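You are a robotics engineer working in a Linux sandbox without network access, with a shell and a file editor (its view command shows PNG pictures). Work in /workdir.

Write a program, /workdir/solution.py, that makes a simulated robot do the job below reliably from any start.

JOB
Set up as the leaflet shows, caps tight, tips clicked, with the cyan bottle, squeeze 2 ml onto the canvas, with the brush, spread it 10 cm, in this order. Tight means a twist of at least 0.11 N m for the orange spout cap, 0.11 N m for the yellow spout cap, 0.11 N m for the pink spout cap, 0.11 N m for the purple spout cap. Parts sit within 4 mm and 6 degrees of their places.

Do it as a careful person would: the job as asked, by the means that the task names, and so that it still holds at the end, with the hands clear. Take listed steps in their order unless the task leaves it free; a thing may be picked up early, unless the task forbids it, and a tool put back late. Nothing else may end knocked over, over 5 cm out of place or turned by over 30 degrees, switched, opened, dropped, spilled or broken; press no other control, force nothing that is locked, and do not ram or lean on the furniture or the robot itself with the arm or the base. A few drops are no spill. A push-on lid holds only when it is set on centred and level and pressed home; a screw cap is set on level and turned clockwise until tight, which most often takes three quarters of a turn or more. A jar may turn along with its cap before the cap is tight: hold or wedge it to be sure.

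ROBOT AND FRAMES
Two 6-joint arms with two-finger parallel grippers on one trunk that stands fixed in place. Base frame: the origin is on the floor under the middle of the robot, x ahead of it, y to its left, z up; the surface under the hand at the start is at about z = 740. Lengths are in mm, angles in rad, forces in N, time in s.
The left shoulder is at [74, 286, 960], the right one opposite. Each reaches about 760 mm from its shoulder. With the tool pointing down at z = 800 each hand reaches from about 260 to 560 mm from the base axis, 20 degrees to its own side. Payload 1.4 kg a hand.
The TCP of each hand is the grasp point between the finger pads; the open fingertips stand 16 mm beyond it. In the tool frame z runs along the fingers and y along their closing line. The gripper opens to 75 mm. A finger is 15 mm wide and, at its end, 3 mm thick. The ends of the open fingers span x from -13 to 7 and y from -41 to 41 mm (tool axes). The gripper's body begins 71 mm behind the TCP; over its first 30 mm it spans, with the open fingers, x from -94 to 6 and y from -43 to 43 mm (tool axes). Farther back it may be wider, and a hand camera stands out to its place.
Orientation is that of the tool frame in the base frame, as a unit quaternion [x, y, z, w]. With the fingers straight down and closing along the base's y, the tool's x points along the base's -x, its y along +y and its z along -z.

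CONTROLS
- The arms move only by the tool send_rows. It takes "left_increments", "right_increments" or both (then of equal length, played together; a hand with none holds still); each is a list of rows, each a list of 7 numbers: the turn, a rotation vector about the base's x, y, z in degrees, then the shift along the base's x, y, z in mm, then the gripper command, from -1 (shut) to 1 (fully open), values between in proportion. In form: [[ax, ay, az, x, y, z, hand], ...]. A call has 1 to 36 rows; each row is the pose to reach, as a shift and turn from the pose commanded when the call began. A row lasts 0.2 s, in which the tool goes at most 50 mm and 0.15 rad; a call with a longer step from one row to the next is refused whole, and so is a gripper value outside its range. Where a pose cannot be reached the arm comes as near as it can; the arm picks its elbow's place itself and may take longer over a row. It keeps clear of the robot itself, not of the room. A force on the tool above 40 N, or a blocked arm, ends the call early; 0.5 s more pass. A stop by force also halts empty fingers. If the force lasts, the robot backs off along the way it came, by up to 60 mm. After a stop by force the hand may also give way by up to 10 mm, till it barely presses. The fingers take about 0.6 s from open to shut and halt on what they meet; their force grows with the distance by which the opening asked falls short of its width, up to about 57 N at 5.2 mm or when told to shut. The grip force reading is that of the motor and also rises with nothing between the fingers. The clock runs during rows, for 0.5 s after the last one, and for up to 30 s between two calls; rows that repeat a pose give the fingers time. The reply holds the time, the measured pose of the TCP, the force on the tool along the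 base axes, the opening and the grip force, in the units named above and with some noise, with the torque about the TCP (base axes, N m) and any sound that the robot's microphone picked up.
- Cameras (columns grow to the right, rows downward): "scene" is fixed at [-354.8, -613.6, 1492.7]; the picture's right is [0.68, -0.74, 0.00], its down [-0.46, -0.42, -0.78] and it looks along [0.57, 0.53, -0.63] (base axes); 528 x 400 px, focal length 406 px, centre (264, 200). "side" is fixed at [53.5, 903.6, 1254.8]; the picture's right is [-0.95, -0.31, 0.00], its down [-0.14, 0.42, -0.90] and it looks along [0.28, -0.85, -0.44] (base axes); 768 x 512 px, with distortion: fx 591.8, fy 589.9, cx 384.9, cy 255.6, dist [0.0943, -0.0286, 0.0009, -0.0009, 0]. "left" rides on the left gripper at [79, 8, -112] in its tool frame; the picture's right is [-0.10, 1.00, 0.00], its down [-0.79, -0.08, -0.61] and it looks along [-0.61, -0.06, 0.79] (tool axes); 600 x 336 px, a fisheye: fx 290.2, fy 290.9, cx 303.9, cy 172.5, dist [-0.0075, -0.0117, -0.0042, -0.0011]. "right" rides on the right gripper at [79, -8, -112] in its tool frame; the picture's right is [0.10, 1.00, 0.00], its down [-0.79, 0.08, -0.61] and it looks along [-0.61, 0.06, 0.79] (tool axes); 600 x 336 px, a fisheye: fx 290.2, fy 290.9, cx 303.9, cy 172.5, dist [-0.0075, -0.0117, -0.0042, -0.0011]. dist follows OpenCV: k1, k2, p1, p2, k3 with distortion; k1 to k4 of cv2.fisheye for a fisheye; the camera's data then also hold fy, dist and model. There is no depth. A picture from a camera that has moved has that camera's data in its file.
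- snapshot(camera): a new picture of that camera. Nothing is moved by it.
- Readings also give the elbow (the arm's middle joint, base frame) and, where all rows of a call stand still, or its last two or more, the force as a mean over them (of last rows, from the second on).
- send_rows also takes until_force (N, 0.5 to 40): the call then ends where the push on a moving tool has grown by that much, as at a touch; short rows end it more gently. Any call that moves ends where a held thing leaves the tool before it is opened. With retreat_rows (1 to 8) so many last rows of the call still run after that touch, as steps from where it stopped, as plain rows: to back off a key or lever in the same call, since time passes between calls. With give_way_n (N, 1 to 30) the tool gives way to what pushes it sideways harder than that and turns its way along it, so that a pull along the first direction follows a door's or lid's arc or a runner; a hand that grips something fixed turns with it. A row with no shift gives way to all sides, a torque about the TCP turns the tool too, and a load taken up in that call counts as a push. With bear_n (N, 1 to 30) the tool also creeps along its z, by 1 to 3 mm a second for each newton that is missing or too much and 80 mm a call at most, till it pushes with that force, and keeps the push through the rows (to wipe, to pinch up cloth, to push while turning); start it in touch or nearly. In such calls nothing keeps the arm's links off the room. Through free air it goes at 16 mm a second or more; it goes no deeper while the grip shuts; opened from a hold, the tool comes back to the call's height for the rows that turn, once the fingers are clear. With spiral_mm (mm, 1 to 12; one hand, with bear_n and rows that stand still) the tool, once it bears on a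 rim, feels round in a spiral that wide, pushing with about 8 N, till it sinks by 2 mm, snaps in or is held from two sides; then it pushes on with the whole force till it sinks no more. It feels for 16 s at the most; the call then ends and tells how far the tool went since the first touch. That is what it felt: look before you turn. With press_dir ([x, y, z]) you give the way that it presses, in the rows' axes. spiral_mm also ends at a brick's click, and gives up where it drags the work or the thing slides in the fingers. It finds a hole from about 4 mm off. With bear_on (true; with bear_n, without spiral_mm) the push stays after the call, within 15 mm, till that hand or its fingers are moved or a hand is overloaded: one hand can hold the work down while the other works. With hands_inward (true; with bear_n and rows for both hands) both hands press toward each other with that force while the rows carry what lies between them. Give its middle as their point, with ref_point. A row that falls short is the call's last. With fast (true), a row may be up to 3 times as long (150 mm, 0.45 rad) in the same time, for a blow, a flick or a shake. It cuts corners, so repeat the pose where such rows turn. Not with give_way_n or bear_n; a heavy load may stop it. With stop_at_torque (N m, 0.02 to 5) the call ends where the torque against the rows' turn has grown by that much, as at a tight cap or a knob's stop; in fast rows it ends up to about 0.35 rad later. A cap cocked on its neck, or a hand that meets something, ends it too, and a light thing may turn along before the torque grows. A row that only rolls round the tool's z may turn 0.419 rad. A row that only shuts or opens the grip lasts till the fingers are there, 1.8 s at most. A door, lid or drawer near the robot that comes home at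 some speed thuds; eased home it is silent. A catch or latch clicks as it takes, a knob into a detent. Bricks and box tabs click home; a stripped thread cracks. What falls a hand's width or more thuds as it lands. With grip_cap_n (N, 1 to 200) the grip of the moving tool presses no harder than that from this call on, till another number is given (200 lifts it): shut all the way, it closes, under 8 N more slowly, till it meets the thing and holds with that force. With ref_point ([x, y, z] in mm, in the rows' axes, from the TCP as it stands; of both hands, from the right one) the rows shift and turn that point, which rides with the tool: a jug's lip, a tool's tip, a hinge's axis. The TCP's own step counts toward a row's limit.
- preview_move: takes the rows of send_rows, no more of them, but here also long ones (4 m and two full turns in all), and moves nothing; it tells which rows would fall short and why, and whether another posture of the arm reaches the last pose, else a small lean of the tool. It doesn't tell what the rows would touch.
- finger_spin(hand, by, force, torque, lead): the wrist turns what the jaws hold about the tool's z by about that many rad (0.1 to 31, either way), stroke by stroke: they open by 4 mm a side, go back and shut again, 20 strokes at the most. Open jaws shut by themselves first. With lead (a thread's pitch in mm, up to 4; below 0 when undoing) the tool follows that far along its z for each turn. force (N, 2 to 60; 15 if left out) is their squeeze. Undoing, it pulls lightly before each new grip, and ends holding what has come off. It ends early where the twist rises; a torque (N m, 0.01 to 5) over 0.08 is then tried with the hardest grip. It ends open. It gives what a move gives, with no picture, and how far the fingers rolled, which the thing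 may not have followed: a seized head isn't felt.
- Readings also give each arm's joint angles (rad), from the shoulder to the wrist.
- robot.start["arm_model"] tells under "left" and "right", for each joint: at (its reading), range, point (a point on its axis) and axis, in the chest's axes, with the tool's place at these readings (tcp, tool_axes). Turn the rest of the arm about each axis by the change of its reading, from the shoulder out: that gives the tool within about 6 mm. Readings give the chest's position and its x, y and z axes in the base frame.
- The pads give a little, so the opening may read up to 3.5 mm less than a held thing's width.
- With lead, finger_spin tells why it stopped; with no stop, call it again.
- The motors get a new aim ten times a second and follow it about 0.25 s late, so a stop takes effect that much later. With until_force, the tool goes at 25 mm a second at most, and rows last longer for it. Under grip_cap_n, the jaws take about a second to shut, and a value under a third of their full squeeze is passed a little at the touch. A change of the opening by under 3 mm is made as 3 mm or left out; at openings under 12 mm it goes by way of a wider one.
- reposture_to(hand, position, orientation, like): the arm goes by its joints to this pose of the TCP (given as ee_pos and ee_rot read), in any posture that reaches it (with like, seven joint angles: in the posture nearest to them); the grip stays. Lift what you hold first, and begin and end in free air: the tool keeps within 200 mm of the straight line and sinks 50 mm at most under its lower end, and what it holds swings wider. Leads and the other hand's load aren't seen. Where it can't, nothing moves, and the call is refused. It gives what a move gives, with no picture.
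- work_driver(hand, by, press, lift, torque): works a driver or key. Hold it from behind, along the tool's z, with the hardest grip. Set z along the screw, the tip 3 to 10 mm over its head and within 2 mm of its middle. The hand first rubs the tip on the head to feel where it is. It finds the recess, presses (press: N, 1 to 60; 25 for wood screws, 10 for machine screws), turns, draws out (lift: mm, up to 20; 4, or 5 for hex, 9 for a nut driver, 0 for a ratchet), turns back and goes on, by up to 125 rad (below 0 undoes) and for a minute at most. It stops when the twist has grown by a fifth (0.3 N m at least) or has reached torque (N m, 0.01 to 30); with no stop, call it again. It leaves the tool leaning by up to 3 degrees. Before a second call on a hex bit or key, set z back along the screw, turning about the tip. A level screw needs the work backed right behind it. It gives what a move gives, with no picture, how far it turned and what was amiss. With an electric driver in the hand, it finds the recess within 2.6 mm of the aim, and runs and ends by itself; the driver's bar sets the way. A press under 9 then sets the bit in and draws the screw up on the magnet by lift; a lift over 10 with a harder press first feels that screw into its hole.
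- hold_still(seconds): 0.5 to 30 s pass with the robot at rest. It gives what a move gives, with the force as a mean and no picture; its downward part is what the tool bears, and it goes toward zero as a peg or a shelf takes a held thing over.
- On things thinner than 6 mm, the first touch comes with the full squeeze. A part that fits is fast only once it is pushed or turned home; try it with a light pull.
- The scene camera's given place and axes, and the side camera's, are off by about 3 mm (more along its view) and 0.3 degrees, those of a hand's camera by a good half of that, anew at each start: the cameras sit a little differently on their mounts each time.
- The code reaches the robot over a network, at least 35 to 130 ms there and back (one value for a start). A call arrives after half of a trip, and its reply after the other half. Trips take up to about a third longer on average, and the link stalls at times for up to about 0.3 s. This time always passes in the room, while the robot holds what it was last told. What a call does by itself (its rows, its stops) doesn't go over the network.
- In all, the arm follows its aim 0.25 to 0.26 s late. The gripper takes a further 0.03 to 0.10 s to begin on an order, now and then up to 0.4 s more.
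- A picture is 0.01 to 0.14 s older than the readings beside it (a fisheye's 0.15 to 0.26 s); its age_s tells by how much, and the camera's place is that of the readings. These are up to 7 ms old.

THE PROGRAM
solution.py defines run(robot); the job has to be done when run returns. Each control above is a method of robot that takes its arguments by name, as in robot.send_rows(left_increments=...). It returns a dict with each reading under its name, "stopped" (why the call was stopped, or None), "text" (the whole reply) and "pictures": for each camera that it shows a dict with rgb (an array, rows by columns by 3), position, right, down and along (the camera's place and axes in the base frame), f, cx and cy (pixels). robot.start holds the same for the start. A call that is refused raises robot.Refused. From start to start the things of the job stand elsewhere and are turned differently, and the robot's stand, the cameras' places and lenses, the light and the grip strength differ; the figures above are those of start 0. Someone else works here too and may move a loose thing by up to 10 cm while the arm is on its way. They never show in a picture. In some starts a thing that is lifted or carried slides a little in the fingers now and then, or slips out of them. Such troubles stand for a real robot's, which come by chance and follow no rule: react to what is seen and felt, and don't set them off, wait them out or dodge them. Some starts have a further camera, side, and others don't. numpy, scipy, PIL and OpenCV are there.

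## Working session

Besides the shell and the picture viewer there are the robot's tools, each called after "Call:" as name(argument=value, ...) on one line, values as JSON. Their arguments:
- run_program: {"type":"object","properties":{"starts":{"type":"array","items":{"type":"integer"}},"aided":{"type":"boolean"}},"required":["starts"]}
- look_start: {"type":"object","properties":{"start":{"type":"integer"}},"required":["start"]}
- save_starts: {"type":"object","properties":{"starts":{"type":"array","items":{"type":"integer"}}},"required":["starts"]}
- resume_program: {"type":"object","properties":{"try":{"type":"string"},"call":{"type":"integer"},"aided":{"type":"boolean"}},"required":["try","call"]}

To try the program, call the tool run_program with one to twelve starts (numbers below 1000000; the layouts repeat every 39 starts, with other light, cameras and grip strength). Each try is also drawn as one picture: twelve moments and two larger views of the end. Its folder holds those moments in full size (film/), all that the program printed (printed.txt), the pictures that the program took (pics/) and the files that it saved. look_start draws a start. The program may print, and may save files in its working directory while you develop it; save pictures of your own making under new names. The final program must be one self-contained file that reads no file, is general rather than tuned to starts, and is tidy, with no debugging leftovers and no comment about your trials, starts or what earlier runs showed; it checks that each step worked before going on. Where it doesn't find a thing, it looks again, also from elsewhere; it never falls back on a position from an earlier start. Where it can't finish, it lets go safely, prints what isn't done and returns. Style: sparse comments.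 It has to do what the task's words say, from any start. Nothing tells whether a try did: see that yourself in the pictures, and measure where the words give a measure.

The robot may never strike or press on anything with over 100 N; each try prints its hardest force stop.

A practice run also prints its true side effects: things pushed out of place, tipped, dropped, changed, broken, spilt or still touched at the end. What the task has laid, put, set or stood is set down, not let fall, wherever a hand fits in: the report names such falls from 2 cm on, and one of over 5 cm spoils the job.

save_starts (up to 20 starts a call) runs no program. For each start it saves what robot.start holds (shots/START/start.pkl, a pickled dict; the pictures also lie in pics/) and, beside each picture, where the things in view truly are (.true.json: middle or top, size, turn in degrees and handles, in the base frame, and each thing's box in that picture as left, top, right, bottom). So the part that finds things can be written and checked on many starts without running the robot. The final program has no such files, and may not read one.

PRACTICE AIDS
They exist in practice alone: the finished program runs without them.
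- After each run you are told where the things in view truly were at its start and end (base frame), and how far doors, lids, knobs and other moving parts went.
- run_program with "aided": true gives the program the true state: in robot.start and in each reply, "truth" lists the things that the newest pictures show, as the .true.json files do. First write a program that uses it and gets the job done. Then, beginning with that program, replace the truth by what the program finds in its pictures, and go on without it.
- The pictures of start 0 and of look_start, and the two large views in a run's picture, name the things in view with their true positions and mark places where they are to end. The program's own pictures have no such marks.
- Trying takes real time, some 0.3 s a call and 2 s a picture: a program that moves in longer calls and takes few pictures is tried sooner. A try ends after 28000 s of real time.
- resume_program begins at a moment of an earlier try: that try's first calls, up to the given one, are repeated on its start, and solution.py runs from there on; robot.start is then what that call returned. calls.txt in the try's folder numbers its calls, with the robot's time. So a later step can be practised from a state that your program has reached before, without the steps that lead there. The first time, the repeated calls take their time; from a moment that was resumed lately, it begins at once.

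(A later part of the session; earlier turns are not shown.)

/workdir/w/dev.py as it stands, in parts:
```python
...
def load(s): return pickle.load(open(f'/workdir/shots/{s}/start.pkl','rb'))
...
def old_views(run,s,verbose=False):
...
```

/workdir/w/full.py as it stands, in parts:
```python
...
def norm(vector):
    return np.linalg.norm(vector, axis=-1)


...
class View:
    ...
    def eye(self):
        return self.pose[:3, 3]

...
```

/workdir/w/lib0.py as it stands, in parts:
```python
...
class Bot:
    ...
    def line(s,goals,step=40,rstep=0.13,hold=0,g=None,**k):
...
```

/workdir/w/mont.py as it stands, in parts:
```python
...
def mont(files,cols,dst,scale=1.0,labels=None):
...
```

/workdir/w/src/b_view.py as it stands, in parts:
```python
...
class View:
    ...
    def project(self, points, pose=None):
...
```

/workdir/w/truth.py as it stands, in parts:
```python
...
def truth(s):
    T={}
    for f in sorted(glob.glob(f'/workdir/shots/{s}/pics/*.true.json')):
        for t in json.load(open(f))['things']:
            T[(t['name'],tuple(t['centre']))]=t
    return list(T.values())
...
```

```bash
cd /workdir; cat w/src/b_view.py; cat w/dev.py; cat w/truth.py; cat w/mont.py; cat w/lib0.py; cat w/exp2.py
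```

```text
# ---------------------------------------------------------------- pictures

def finger_hulls(gap):
    """Convex pieces of the fingers and of their rail, in the tool frame."""
    tip = [(5.5, 0, 16.5), (5.5, 3, 16.5), (-6, 0, 14), (-6, 3, 14)]
    knee = [(5.5, 0, -11), (5.5, 7.5, -11), (-26, 0, -11), (-26, 5, -11)]
    root = [(5.5, 0, -69), (5.5, 26, -48), (5.5, 26, -69), (-48, 0, -46), (-60, 0, -69), (-60, 26, -69)]
    pieces = [(np.array(piece, float) + (0, gap / 2, 0)) * (1, side, 1)
              for piece in (tip + knee, knee + root) for side in (1, -1)]
    return pieces + [grid((-40, 6), (-44, 44), (-59, -100))]


class View:
    """One picture with its lens, its pose and a mask of the pixels that show the room."""

    def __init__(self, picture, pose=None, doubt=None):
        self.rgb = np.asarray(picture["rgb"])[..., :3]
        self.focal = np.array([picture["f"], picture.get("fy") or picture["f"]], float)
        self.centre = np.array([picture["cx"], picture["cy"]], float)
        self.fisheye = picture.get("model") == "fisheye"
        self.dist = np.zeros(5) if picture.get("dist") is None else np.asarray(picture["dist"], float)
        self.pose = self.stated_pose(picture) if pose is None else pose
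        self.doubt = spread(4.0, 0.4) if doubt is None else doubt
        self.clear = np.ones(self.rgb.shape[:2], np.uint8)
        if self.fisheye:
            self.clear = cv2.circle(self.clear * 0, tuple(map(int, self.centre)), int(1.03 * self.focal[0]), 1, -1)
        self.white = np.percentile(self.rgb[self.clear > 0], 75, axis=0) + 1.0
        self.cache = {}

    @staticmethod
    def stated_pose(picture):
        axes = np.array([picture["right"], picture["down"], picture["along"]], float).T
        return rigid(picture["position"], Rotation.from_matrix(axes).as_matrix())

    @property
    def eye(self):
        return self.pose[:3, 3]

    def project(self, points, pose=None):
        x, y, z = np.moveaxis(apply(inverse(self.pose if pose is None else pose), points), -1, 0)
        k = self.dist
        if self.fisheye:
            radius = np.hypot(x, y) + 1e-9
            angle = np.arctan2(radius, z)
            a2 = np.minimum(angle, 1.2) ** 2
            scale = angle * (1 + a2 * (k[0] + a2 * (k[1] + a2 * (k[2] + a2 * k[3])))) / radius
            u, v = x * scale, y * scale
        else:
            u, v = x / np.maximum(z, 1.0), y / np.maximum(z, 1.0)
            r2 = np.minimum(u * u + v * v, 1.5)
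            scale = 1 + r2 * (k[0] + r2 * (k[1] + r2 * k[4]))
            u, v = (u * scale + 2 * k[2] * u * v + k[3] * (r2 + 2 * u * u),
                    v * scale + 2 * k[3] * u * v + k[2] * (r2 + 2 * v * v))
        return np.stack([u, v], -1) * self.focal + self.centre

    def on_level(self, pixels, z):
        """Where the pixels' rays meet the level z."""
        flat = (np.asarray(pixels, float) - self.centre) / self.focal
        seen = norm(flat)[..., None] + 1e-9
        true, k = seen, self.dist
        for _ in range(6):
            t2 = np.minimum(true, 1.2) ** 2
            true = seen / (1 + t2 * (k[0] + t2 * (k[1] + t2 * (k[2] + t2 * k[3] if self.fisheye else k[4]))))
        angle = true if self.fisheye else np.arctan(true)
        rays = np.concatenate([flat / seen * np.sin(angle), np.cos(angle)], -1) @ self.pose[:3, :3].T
        reach = (z - self.eye[2]) / np.minimum(rays[..., 2:], -1e-3)
        return self.eye + rays * reach

    @staticmethod
    def sample(image, pixels, smooth=True):
        flat = np.clip(pixels, -9e3, 9e3).astype(np.float32).reshape(-1, pixels.shape[-2], 2)
        values = cv2.remap(image, flat[..., 0], flat[..., 1], cv2.INTER_LINEAR if smooth else cv2.INTER_NEAREST)
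        return values.reshape(pixels.shape[:-1] + image.shape[2:])

    def sees(self, points):
        return self.sample(self.clear, self.project(points), False) > 0

    def silhouette(self, hulls, grow=0, pose=None):
        mask = np.zeros_like(self.clear)
        for hull in hulls:
            pixels = np.clip(self.project(hull, pose), -2e3, 2e3)
            cv2.fillConvexPoly(mask, cv2.convexHull(np.round(pixels * 8).astype(np.int32)), 1, shift=3)
        return cv2.dilate(mask, np.ones((2 * grow + 1,) * 2, np.uint8)) if grow else mask

    def balance(self, points):
        """Takes the white balance from points on the bare table; tells whether enough of them were in view."""
        colours = self.sample(self.rgb, self.project(points), False)[self.sees(points)].astype(float)
        colours = colours[(colours.min(1) > 30)]
        if len(colours) < 40:
            return False
        unclipped = colours[colours.max(1) < 248]
        logs = np.log(unclipped if len(unclipped) > 15 else colours)
        self.white = np.exp(np.median(logs - logs[:, 1:2], 0)) * np.median(colours[:, 1])
        self.cache = {}
        return True

    def layer(self, name):
        """Derived images: 'colour' (the table is 1), 'light', 'blue', 'hue', 'vivid', or a paint's name."""
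        if name not in self.cache:
            if name == "colour":
                value = cv2.GaussianBlur(self.rgb.astype(np.float32), (0, 0), 0.6) / self.white
            elif name == "light":
                value = self.layer("colour").mean(2)
            elif name == "blue":
                colour = self.layer("colour") + 0.06
                value = np.log(colour[..., 2] / colour[..., 0])
            elif name == "hue":
                value = cv2.cvtColor(self.layer("colour"), cv2.COLOR_RGB2HSV)[..., 0]
            elif name == "vivid":
                colour = self.layer("colour")
                value = np.ptp(colour, axis=2) / (colour.max(2) + 0.08)
            else:
                hue, width, vivid = PAINTS[name]
                near = np.clip((width - np.abs(wrap(self.layer("hue") - hue, 360))) / 6 + 0.5, 0, 1)
                value = near * np.clip((self.layer("vivid") - vivid) / 0.12 + 0.5, 0, 1)
            self.cache[name] = value.astype(np.float32)
        return self.cache[name]

    def profiles(self, image, pixels, normals, reach):
        """Samples across edges at every half pixel; also tells which samples are clear."""
        steps = np.arange(-reach, reach + 0.1, 0.5)
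        line = pixels[:, None] + steps[:, None] * normals[:, None]
        return steps, self.sample(image, line), self.sample(self.clear, line, False) > 0


def peaks(score, steps):
    """The place and height of each row's maximum, and whether it is a true peak."""
    rows = np.arange(len(score))
    best = score[:, 1:-1].argmax(1) + 1
    a, b, c = score[rows, best - 1], score[rows, best], score[rows, best + 1]
    place = steps[best] + np.clip(0.25 * (a - c) / np.minimum(a - 2 * b + c, -1e-9), -0.5, 0.5)
    return place, b, (b >= a) & (b >= c)


def robust(residual, scale):
    return 1 / (1 + (residual / scale) ** 2)


# ---------------------------------------------------------------- the tray as a landmark

def tray_lines():
    """Points on the tray's lines, the way across each line, and its kind: frame, mat's edge, hole, rack's back."""
    rows = []
    for x, y in FRAMES:
        for side, along in grid((1, -1), np.linspace(-16, 16, 5)):
            rows += [(x + side * 25.15, y + along, MAT + 3, 1, 0, 0), (x + along, y + side * 25.15, MAT + 3, 0, 1, 0)]
    rows += [(-76.8, y, MAT, 1, 0, 1) for y in np.linspace(-150, 150, 24)]
    rows += [(x, side * 165.2, MAT, 0, -side, 1) for x, side in grid(np.linspace(-65, 70, 12), (1, -1))]
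    for x, y in HOLES:
        for angle in np.arange(20) * np.pi / 10:
            c, s = np.cos(angle), np.sin(angle)
            rows.append((x + 22.7 * c, y + 22.7 * s, RACK_TOP, c, s, 2))
    rows += [(166.9, y, RACK_TOP, 1, 0, 3) for y in np.linspace(-160, 160, 24)]
    rows += [(x, side * 175.1, RACK_TOP, 0, side, 3) for x, side in grid(np.linspace(103, 158, 6), (1, -1))]
    rows = np.array(rows)
    return rows[:, :3], np.c_[rows[:, 3:5], np.zeros(len(rows))], rows[:, 5].astype(int)


TRAY_POINTS, TRAY_ACROSS, TRAY_KINDS = tray_lines()
BARE_TABLE = np.vstack([grid(np.arange(-150, 280, 15), np.arange(-600, -200, 15), [TABLE]),
                        grid(np.arange(-170, 0, 15), np.arange(190, 480, 15), [TABLE]),
                        grid(np.arange(-180, -100, 15), np.arange(-200, 190, 15), [TABLE])])


def tray_match(view, trays, cameras):
    """How much the picture looks like the tray, for each pair of a tray pose and a camera pose."""
    if "tray" not in view.cache:
        light, blue = view.layer("light"), view.layer("blue")
        dark = cv2.morphologyEx(light, cv2.MORPH_CLOSE, np.ones((25, 25), np.uint8)) - light
        view.cache["tray"] = (cv2.GaussianBlur(dark * view.clear, (0, 0), 1.5),
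                              cv2.GaussianBlur(np.clip(blue, -0.3, 0.25) * view.clear, (0, 0), 1.5))
    dark, blue = view.cache["tray"]
    terms = [(dark, TRAY_POINTS[TRAY_KINDS == 0][::3], 3.0), (dark, np.c_[HOLES, np.full(5, RACK_TOP)], 0.7),
             (blue, grid(np.linspace(-68, 68, 5), np.linspace(-155, 155, 9), [MAT]), 1.5),
             (blue, grid((101, 160), np.linspace(-165, 165, 14), [RACK_TOP]), -1.0)]
    return sum(weight * view.sample(image, view.project(apply(trays, points), cameras)).mean(-1)
               for image, points, weight in terms)


def search(score, covariance, count=300, rounds=8):
    """Cross-entropy search for the step with the best score."""
    rng = np.random.default_rng(0)
    mean, scale = np.zeros(len(covariance)), covariance * 2.0
    precision = np.linalg.inv(covariance)
    for _ in range(rounds):
        steps = rng.multivariate_normal(mean, scale, count)
        value = score(steps) - 0.004 * ((steps @ precision) * steps).sum(1)
        best = steps[np.argsort(-value)[:count // 8]]
        mean, scale = best.mean(0), 0.3 * scale + 0.7 * np.cov(best.T)
    return mean


def tray_edges(view, pose, tray, reach, hidden):
    points, across = apply(tray, TRAY_POINTS), TRAY_ACROSS @ tray[:3, :3].T
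    pixels = view.project(points, pose)
    along = view.project(points + np.cross(across, (0, 0, 1)), pose) - pixels
    normals = along[:, ::-1] * (1, -1) / (norm(along)[:, None] + 1e-9)
    width = (normals * (view.project(points + across, pose) - pixels)).sum(1)
    normals *= np.sign(width)[:, None]
    steps, light, clear = view.profiles(view.layer("light"), pixels, normals, reach + 3)
    blue = view.profiles(view.layer("blue"), pixels, normals, reach + 3)[1]
    ridge = np.clip(6 * np.abs(width), 3.0, 8.0).mean()
    kinds = TRAY_KINDS[:, None]
    score = np.select([kinds == 0, kinds == 2], [ndimage.gaussian_filter1d(light, ridge, order=2) * ridge ** 2,
                                                 ndimage.gaussian_filter1d(light, 1.5, order=1) * 2],
                      ndimage.gaussian_filter1d(blue, 1.5, order=1) * 2)
    offset, height, good = peaks(score[:, 5:-5], steps[5:-5])
    visible = clear.all(1) & (np.abs(width) > 0.15)
    if hidden is not None:
        visible &= view.sample(hidden, pixels, False) == 0
    good &= visible & (height > 0.025)
    return points[good], (pixels + offset[:, None] * normals)[good], normals[good], visible.sum()


def fit_camera(view, tray, start=None, hidden=None, reaches=(5, 3, 2)):
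    """Refines a view's pose on the tray's lines. Gives pose, information, pull and the share of lines that fit."""
    pose = view.pose if start is None else start
    precision = np.linalg.inv(view.doubt)
    probes = np.diag([0.01] * 3 + [1e-4] * 3)
    for reach in reaches:
        points, pixels, normals, visible = tray_edges(view, pose, tray, reach, hidden)
        if len(points) < 25:
            return None
        for _ in range(3):
            poses = nudged(pose, np.vstack([np.zeros(6), probes]))
            residuals = ((view.project(points, poses) - pixels) * normals).sum(-1)
            residual, slope = residuals[0], (residuals[1:] - residuals[0]).T / probes.diagonal()
            weight = robust(residual, 0.22 * reach) / 0.7 ** 2
            information, pull = slope.T @ (slope * weight[:, None]), slope.T @ (weight * residual)
            step = -np.linalg.solve(information + precision, pull + precision @ difference(pose, view.pose))
            pose, pull = nudged(pose, step), pull + information @ step
    return pose, information, pull, (np.abs(residual) < 0.6).sum() / visible
import sys,glob,pickle,json
sys.path.insert(0,'/workdir/w')
src=''.join(open(f).read() for f in sorted(glob.glob('/workdir/w/src/*.py')))
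open('/workdir/w/full.py','w').write(src)
from full import *
from truth import truth
from mont import mont
from PIL import Image, ImageDraw
np.set_printoptions(precision=2,suppress=True,linewidth=170)
def load(s): return pickle.load(open(f'/workdir/shots/{s}/start.pkl','rb'))
def true_tray(s):
    c=[t['centre'] for t in truth(s) if t['name']=='canvas'][0]; return shift(c[0]-80.,c[1]-335.,0.)
MOUNTS={'left':rigid([78.8,7.8,-111.9],Rotation.from_quat([-0.21724,-0.23975,0.70098,0.63558]).as_matrix()),
       'right':rigid([78.5,-7.9,-113.6],Rotation.from_quat([-0.23938,-0.21736,0.6357,0.70095]).as_matrix())}
FOOT={'left':shift(60.,300.,960.),'right':shift(60.,-300.,960.)}
def old_views(run,s,verbose=False):
    D=pickle.load(open(f'/workdir/runs/{run}/data.pkl','rb')); tray=true_tray(s)
    cal={h:Calibration(FOOT[h],MOUNTS[h]) for h in FOOT}; out=[]; white={}; prev={}
    for i,p in enumerate(D['pics']):
        h=p['cam']
        if h not in cal: continue
        L=D['log'][p['log']]; q=solve_joints(inverse(FOOT[h])@View.stated_pose(p)@inverse(MOUNTS[h]))
        drift=np.clip((q-prev.get(h,q))/0.01,-1,1); prev[h]=q
        pose,doubt=cal[h].expect(q,drift); v=View(p,pose,doubt); v.hand=h; v.i=i; v.gap=L[h+'_finger_gap']
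        v.clear&=1-v.silhouette(finger_hulls(v.gap),4,MOUNTS[h])
        if h in white: v.white=white[h]
        elif v.balance(apply(tray,BARE_TABLE)): white[h]=v.white
        st=None
        if len(cal[h].samples)<2: st=nudged(pose,search(lambda x:tray_match(v,tray,nudged(pose,x)),doubt))
        f=fit_camera(v,tray,st,reaches=(8,5,3,2) if len(cal[h].samples)<5 else (5,3,2))
        v.share=0
        if f is not None:
            if verbose: print(i,h,'share %.2f'%f[3],difference(f[0],pose)*[1,1,1,57.3,57.3,57.3],np.sqrt(doubt.diagonal())[:3])
            if f[3]>0.5: cal[h].learn(q,drift,*f[:3]); v.pose=f[0]; v.share=f[3]
        v.q=q; v.drift=drift; out.append(v)
    for v in out:
        v.pose,v.doubt=cal[v.hand].expect(v.q,v.drift); f=fit_camera(v,tray)
        if f is not None and f[3]>0.5: v.pose=f[0]
    return out,cal
import json,glob
import numpy as np
def truth(s):
    T={}
    for f in sorted(glob.glob(f'/workdir/shots/{s}/pics/*.true.json')):
        for t in json.load(open(f))['things']:
            T[(t['name'],tuple(t['centre']))]=t
    return list(T.values())
if __name__=='__main__':
    import collections
    A=collections.defaultdict(list)
    for s in range(39):
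        T=truth(s)
        for t in T: A[t['name']].append(t['centre']+t['size']+[t['yaw'],t['tilt']])
        print(s,len(T))
    for k,v in A.items():
        v=np.array(v); print(k,len(v),v.min(0),v.max(0))
    print([t for t in truth(1) if set(t)-{'name','centre','size','yaw','tilt','foot_top_z','box'}])
import sys,os
from PIL import Image, ImageDraw
def mont(files,cols,dst,scale=1.0,labels=None):
    ims=[Image.open(f).convert('RGB') if isinstance(f,str) else f for f in files]
    ims=[i.resize((int(i.width*scale),int(i.height*scale)),Image.LANCZOS) for i in ims]
    w=max(i.width for i in ims);h=max(i.height for i in ims)
    rows=(len(ims)+cols-1)//cols
    M=Image.new('RGB',(w*cols,h*rows))
    d=ImageDraw.Draw(M)
    for k,i in enumerate(ims):
        M.paste(i,((k%cols)*w,(k//cols)*h))
        d.text(((k%cols)*w+3,(k//cols)*h+3),str(labels[k] if labels else (files[k][-30:] if isinstance(files[k],str) else k)),fill=(255,255,0))
    M.save(dst)
if __name__=='__main__':
    mont(sys.argv[4:],int(sys.argv[1]),sys.argv[3],float(sys.argv[2]))
import numpy as np, cv2, pickle, time
from scipy.spatial.transform import Rotation as Rot
R0=np.array([[0,0,1.],[0,1,0],[-1,0,0]])
SIDE={'left':1,'right':-1}
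def rx(a): c,s=np.cos(a),np.sin(a); return np.array([[1,0,0],[0,c,-s],[0,s,c]])
def ry(a): c,s=np.cos(a),np.sin(a); return np.array([[c,0,s],[0,1,0],[-s,0,c]])
def rz(a): c,s=np.cos(a),np.sin(a); return np.array([[c,-s,0],[s,c,0],[0,0,1]])
def canon(h,q):
    s=SIDE[h]; return np.array([-s*q[0],q[1],q[3],q[4],s*(q[5]-np.pi/2),-s*q[6]])
def fk(h,a):
    R=rz(a[0]); p=np.array([60,300.*SIDE[h],960])+R@[20,0,0]
    R=R@ry(a[1]); p=p+R@[0,0,264]
    R=R@ry(a[2]-np.pi/2); p=p+R@[245,0,60]
    R=R@ry(a[3]); p=p+R@[74,0,0]
    R=R@rz(a[4])@rx(a[5])@R0
    return p+R@[44,0,166.3],R
L2=np.hypot(245,60); B2=np.arctan2(60,245)
def ik(h,p,R):
    w=p-R@[44,0,166.3]-[60,300*SIDE[h],960]
    yaw=np.arctan2(w[1],w[0]); M=rz(-yaw)@R@R0.T
    y5=np.arcsin(M[1,0]); pit=np.arctan2(-M[2,0],M[0,0]); r6=np.arctan2(-M[1,2],M[1,1])
    r=np.hypot(w[0],w[1])-20-74*np.cos(pit); z=w[2]+74*np.sin(pit)
    d=np.hypot(r,z); c=(d*d-264**2-L2**2)/(2*264*L2)
    if abs(c)>1: return None
    e=np.arccos(c); q2=np.arctan2(r,z)-np.arctan2(L2*np.sin(e),264+L2*np.cos(e)); q3=e+B2
    return np.array([yaw,q2,q3,pit+np.pi/2-q2-q3,y5,r6])
def ok(a): return a is not None and -1.5<a[1]<2 and 0.5<a[2]<3 and abs(a[3])<1.5 and abs(a[4])<1.5 and abs(a[5])<2.0
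def ori(az,tilt): return rz(np.radians(az))@ry(np.radians(90-tilt))@R0
class Bot:
    def __init__(s,robot):
        s.r=robot; s.last=robot.start; s.log=[]; s.pics=[]
        s.cmd={h:s.read(h) for h in SIDE}; s.g={h:1. for h in SIDE}
    def read(s,h): return np.array(s.last[h+'_ee_pos']),Rot.from_quat(s.last[h+'_ee_rot']).as_matrix()
    def note(s,r,**k):
        s.last=r; s.log.append(dict({a:b for a,b in r.items() if a not in('pictures','text')},cmd=dict(s.cmd),**k)); return r
    def rep(s,h,p,R):
        r=s.r.reposture_to(hand=h,position=list(map(float,p)),orientation=Rot.from_matrix(R).as_quat().tolist())
        s.cmd[h]=(np.array(p,float),R); return s.note(r)
    def rows(s,paths,**k):
        args={}
        for h,path in paths.items():
            p0,Ra=s.cmd[h]
            args[h+'_increments']=[list(map(float,np.r_[np.degrees(Rot.from_matrix(R@Ra.T).as_rotvec()),p-p0,g])) for p,R,g in path]
        r=s.r.send_rows(**args,**k)
        for h,path in paths.items(): s.cmd[h]=path[-1][:2]; s.g[h]=path[-1][2]
        s.note(r,kw=k)
        if r['stopped']:
            print('STOP',r['stopped'])
            for h in paths: s.cmd[h]=s.read(h)
        return r
    def line(s,goals,step=40,rstep=0.13,hold=0,g=None,**k):
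        n=1
        for h,(p,R) in goals.items():
            p0,Ra=s.cmd[h]; n=max(n,int(np.ceil(np.linalg.norm(p-p0)/step)),int(np.ceil(Rot.from_matrix(R@Ra.T).magnitude()/rstep)))
        paths={}
        for h,(p,R) in goals.items():
            p0,Ra=s.cmd[h]; v=Rot.from_matrix(R@Ra.T).as_rotvec(); p=np.array(p,float)
            gg=s.g[h] if g is None else g
            paths[h]=[(p0+(p-p0)*t,Rot.from_rotvec(v*t).as_matrix()@Ra,gg) for t in [(i+1)/n for i in range(n)]+[1]*hold]
        return s.rows(paths,**k)
    def snap(s,c,**k):
        p=s.r.snapshot(camera=c)['pictures'][c]; s.pics.append(dict(p,cam=c,log=len(s.log)-1,**k)); return p
    def save(s): pickle.dump(dict(log=s.log,pics=s.pics,start=s.r.start),open('data.pkl','wb'))
def run(robot):
    b=Bot(robot)
    def go(h,p,az,tilt,g=1,snap=True):
        R=ori(az,tilt); a=ik(h,np.array(p,float),R)
        if not ok(a): print('no',h,p,az,tilt,a); return
        b.line({h:(np.array(p,float),R)},hold=2,g=g)
        if snap: b.snap(h)
    try:
        b.rep('left',[330,300,1000],ori(0,0)); b.rep('right',[330,-330,1000],ori(0,0))
        L='left';R='right'
        go(L,[400,150,900],-40,-10); go(L,[470,180,880],-30,10); go(L,[500,140,860],-30,30);go(L,[480,60,830],-30,30);go(L,[560,100,900],-30,35)
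        go(L,[330,100,850],-40,-20);go(L,[260,100,800],-60,0);go(L,[330,200,900],0,0)
        go(L,[300,280,860],0,-20);go(L,[270,290,850],-30,10);go(L,[330,340,860],0,30);go(L,[420,340,870],0,45);go(L,[400,340,900],0,45)
        go(L,[330,300,1000],0,0)
        go(R,[330,-200,960],30,0); go(R,[250,-90,900],40,0); go(R,[235,-105,820],40,-15); go(R,[215,-125,800],60,20);go(R,[225,-190,790],60,10)
        go(R,[250,-60,800],50,30);go(R,[250,-60,950],50,10); go(R,[330,-280,960],0,0);go(R,[340,-280,950],20,30); go(R,[420,-250,950],20,30)
        go(R,[430,-340,940],0,-10);go(R,[480,-380,900],-20,20);go(R,[540,-370,830],-20,20);go(R,[540,-370,960],-20,20)
        go(R,[330,-330,1000],0,0)
        b.snap('scene'); b.snap('side')
    finally:
        b.save()
```

```bash
cd /workdir/w; cat > t2.py <<'E'
from dev import *
V,cal=old_views('005_start0',0)
pickle.dump(V,open('v005.pkl','wb'))
mont([Image.fromarray(v.rgb[::-1,::-1]) for v in V],4,'a.png',0.66,[f'{v.i} {v.hand} {v.share:.2f}' for v in V])
for t in truth(0): print(t['name'],t['centre'],t['size'],t['yaw'],t['tilt'],t.get('foot_top_z'))
E
python t2.py
```

```text
stool riser [231.0, 431.0, 770.0] [45.0, 45.0, 60.0] -58.0 0 [740.0, 800.0]
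stool riser [282.0, 268.0, 770.0] [45.0, 45.0, 60.0] -108.0 0 [740.0, 800.0]
stool riser [311.0, 349.0, 770.0] [45.0, 45.0, 60.0] 72.0 0 [740.0, 800.0]
stool riser [321.0, 455.0, 770.0] [45.0, 45.0, 60.0] 154.0 0 [740.0, 800.0]
canvas [460.0, 335.0, 799.0] [254.0, 127.0, 18.0] -90.0 0 [790.0, 808.0]
short orange bottle [313.0, -545.0, 795.0] [44.0, 44.0, 110.0] -40.0 0 [740.0, 850.0]
short yellow bottle [398.0, -519.0, 795.0] [44.0, 44.0, 110.0] -51.0 0 [740.0, 850.0]
short pink bottle [431.0, -245.0, 795.0] [44.0, 44.0, 110.0] 34.0 0 [740.0, 850.0]
short purple bottle [326.0, -455.0, 795.0] [44.0, 44.0, 110.0] -96.0 0 [740.0, 850.0]
small drip cup [424.0, -338.0, 770.0] [50.0, 50.0, 60.0] 16.0 0 [740.0, 800.0]
orange spout cap [219.0, -121.0, 760.0] [32.0, 32.0, 40.0] 81.0 0 [740.0, 780.0]
orange spout tip [492.0, -219.0, 749.0] [13.0, 13.0, 19.0] 100.0 0 [740.0, 759.0]
yellow spout cap [542.0, -370.0, 760.0] [32.0, 32.0, 40.0] 168.0 0 [740.0, 780.0]
yellow spout tip [536.0, -257.0, 749.0] [13.0, 13.0, 19.0] 67.0 0 [740.0, 759.0]
pink spout cap [241.0, -281.0, 760.0] [32.0, 32.0, 40.0] 160.0 0 [740.0, 780.0]
pink spout tip [220.0, -212.0, 749.0] [13.0, 13.0, 19.0] -64.0 0 [740.0, 759.0]
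```

View /workdir/w/a.png

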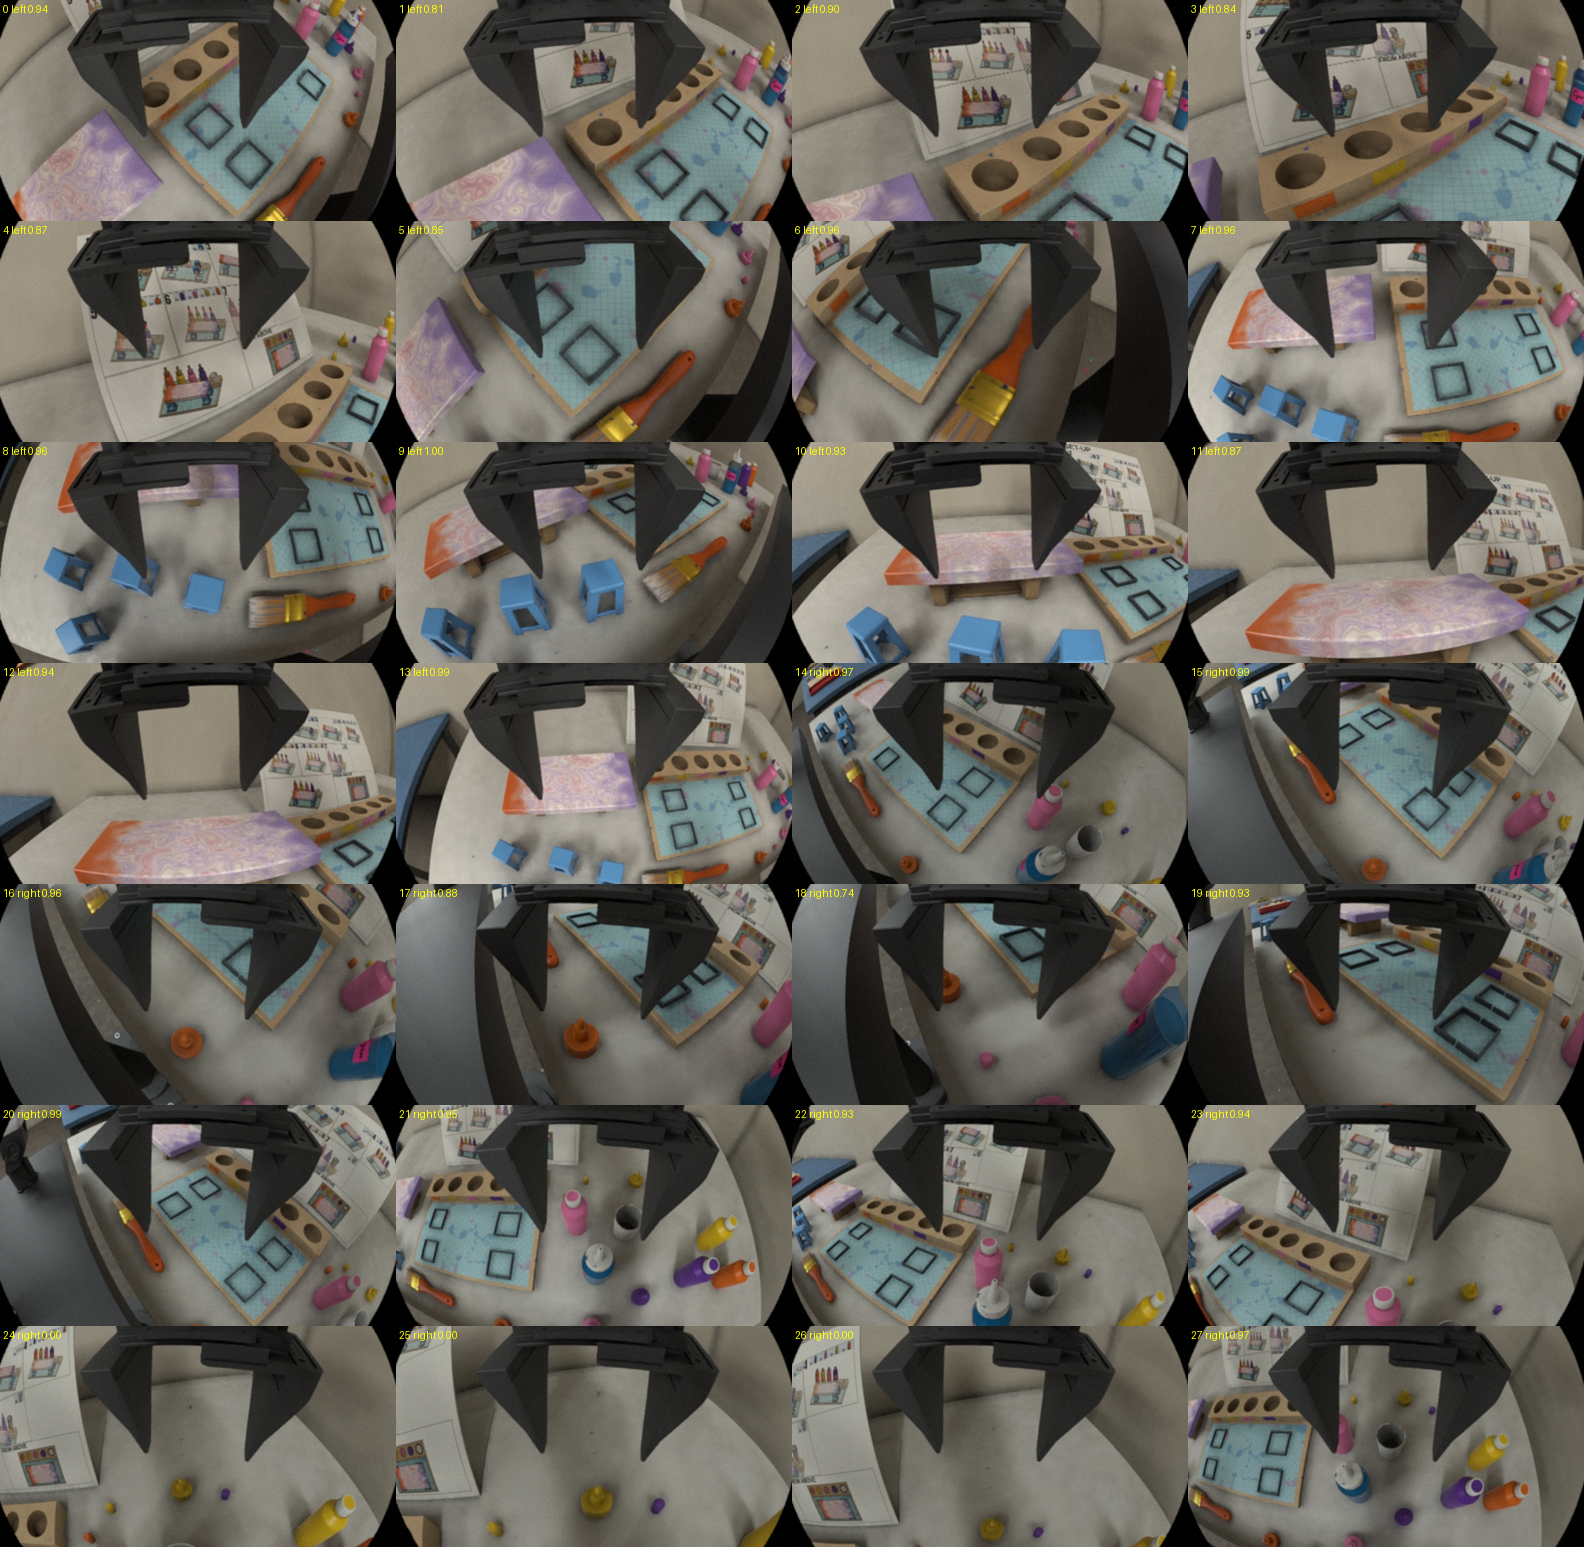

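View /workdir/start0/pics/000_side.png

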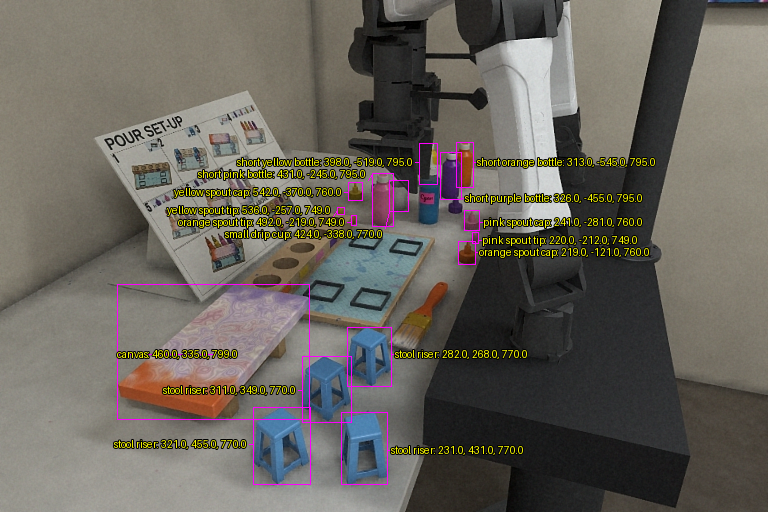

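```bash
cd /workdir/w; cat > t3.py <<'E'
from dev import *
V=pickle.load(open('v005.pkl','rb')); VV={v.i:v for v in V}
def rect(v,c,w,h,res=0.2,z0=735):
    d=np.r_[np.array(c[:2])-v.eye[:2],0]; d/=norm(d); r=np.cross(d,[0,0,1])
    us=np.arange(-w,w,res); zs=np.arange(z0+h,z0,-res)
    P=np.r_[c[:2],0]+us[None,:,None]*r+zs[:,None,None]*np.array([0,0,1.])
    px=v.project(P).astype(np.float32)
    im=cv2.remap(v.rgb,px[...,0],px[...,1],cv2.INTER_CUBIC)
    im=Image.fromarray(np.clip(im*1.4,0,255).astype(np.uint8)); D=ImageDraw.Draw(im)
    for z in range(740,int(z0+h),10):
        y=(z0+h-z)/res; D.line([(0,y),(12,y)],fill=(255,0,0)); D.text((14,y-5),str(z-740),fill=(255,255,255))
        for u in range(-int(w)//10*10,int(w),10): D.ellipse([((u+w)/res-1,y-1),((u+w)/res+1,y+1)],fill=(0,255,0) if u else (255,0,0))
    el=np.degrees(np.arctan2(v.eye[2]-z0-h/2,norm(np.array(c[:2])-v.eye[:2])))
    D.text((60,3),f'v{v.i} el{el:.0f}',fill=(255,255,0))
    return im
if __name__=='__main__':
    T={t['name']:t['centre'] for t in truth(0)}
    ims=[rect(VV[i],T['orange spout cap'],30,60,0.15) for i in (0,5,9,17)]+[rect(VV[i],T['yellow spout cap'],30,60,0.15) for i in (3,22,23,25)]
    ims+=[rect(VV[i],T['pink spout tip'],20,40,0.1) for i in (0,5,18)]+[rect(VV[i],T['yellow spout tip'],20,40,0.1) for i in (25,)]
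    mont(ims,4,'a.png',1,['']*20)
E
python t3.py
```

```text
(no output)
```

View /workdir/w/a.png

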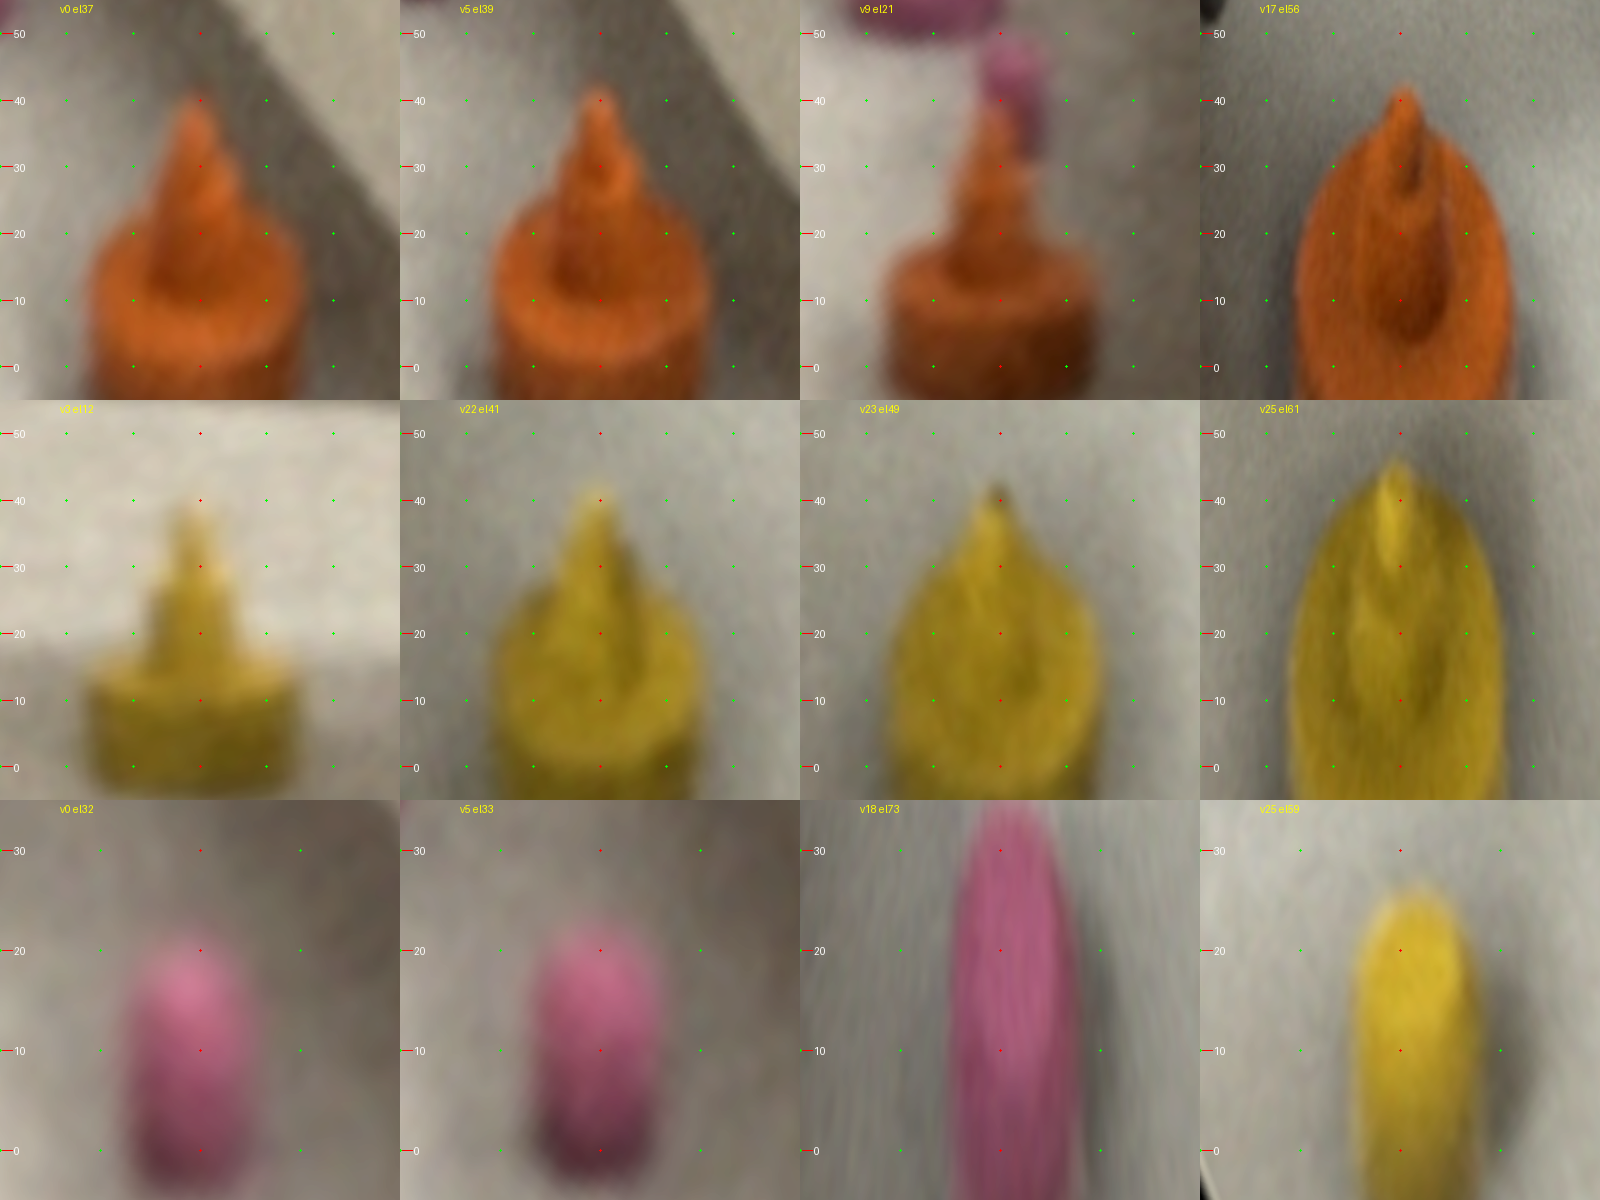

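```bash
cd /workdir/w; cat > t4.py <<'E'
from t3 import *
T={t['name']:t['centre'] for t in truth(0)}
ims=[rect(VV[i],T['short pink bottle'],35,135,0.2) for i in (1,2,3,4,18)]+[rect(VV[i],T['small drip cup'],35,135,0.2) for i in (22,21,14,3)]+[rect(VV[i],T['short yellow bottle'],35,135,0.2) for i in (24,)]
mont(ims,5,'a.png',1,['']*20)
c=(339,-277)
ims=[rect(VV[i],c,40,195,0.2) for i in (0,1,2,9)]
mont(ims,5,'b.png',1,['']*20)
E
python t4.py
```

```text
(no output)
```

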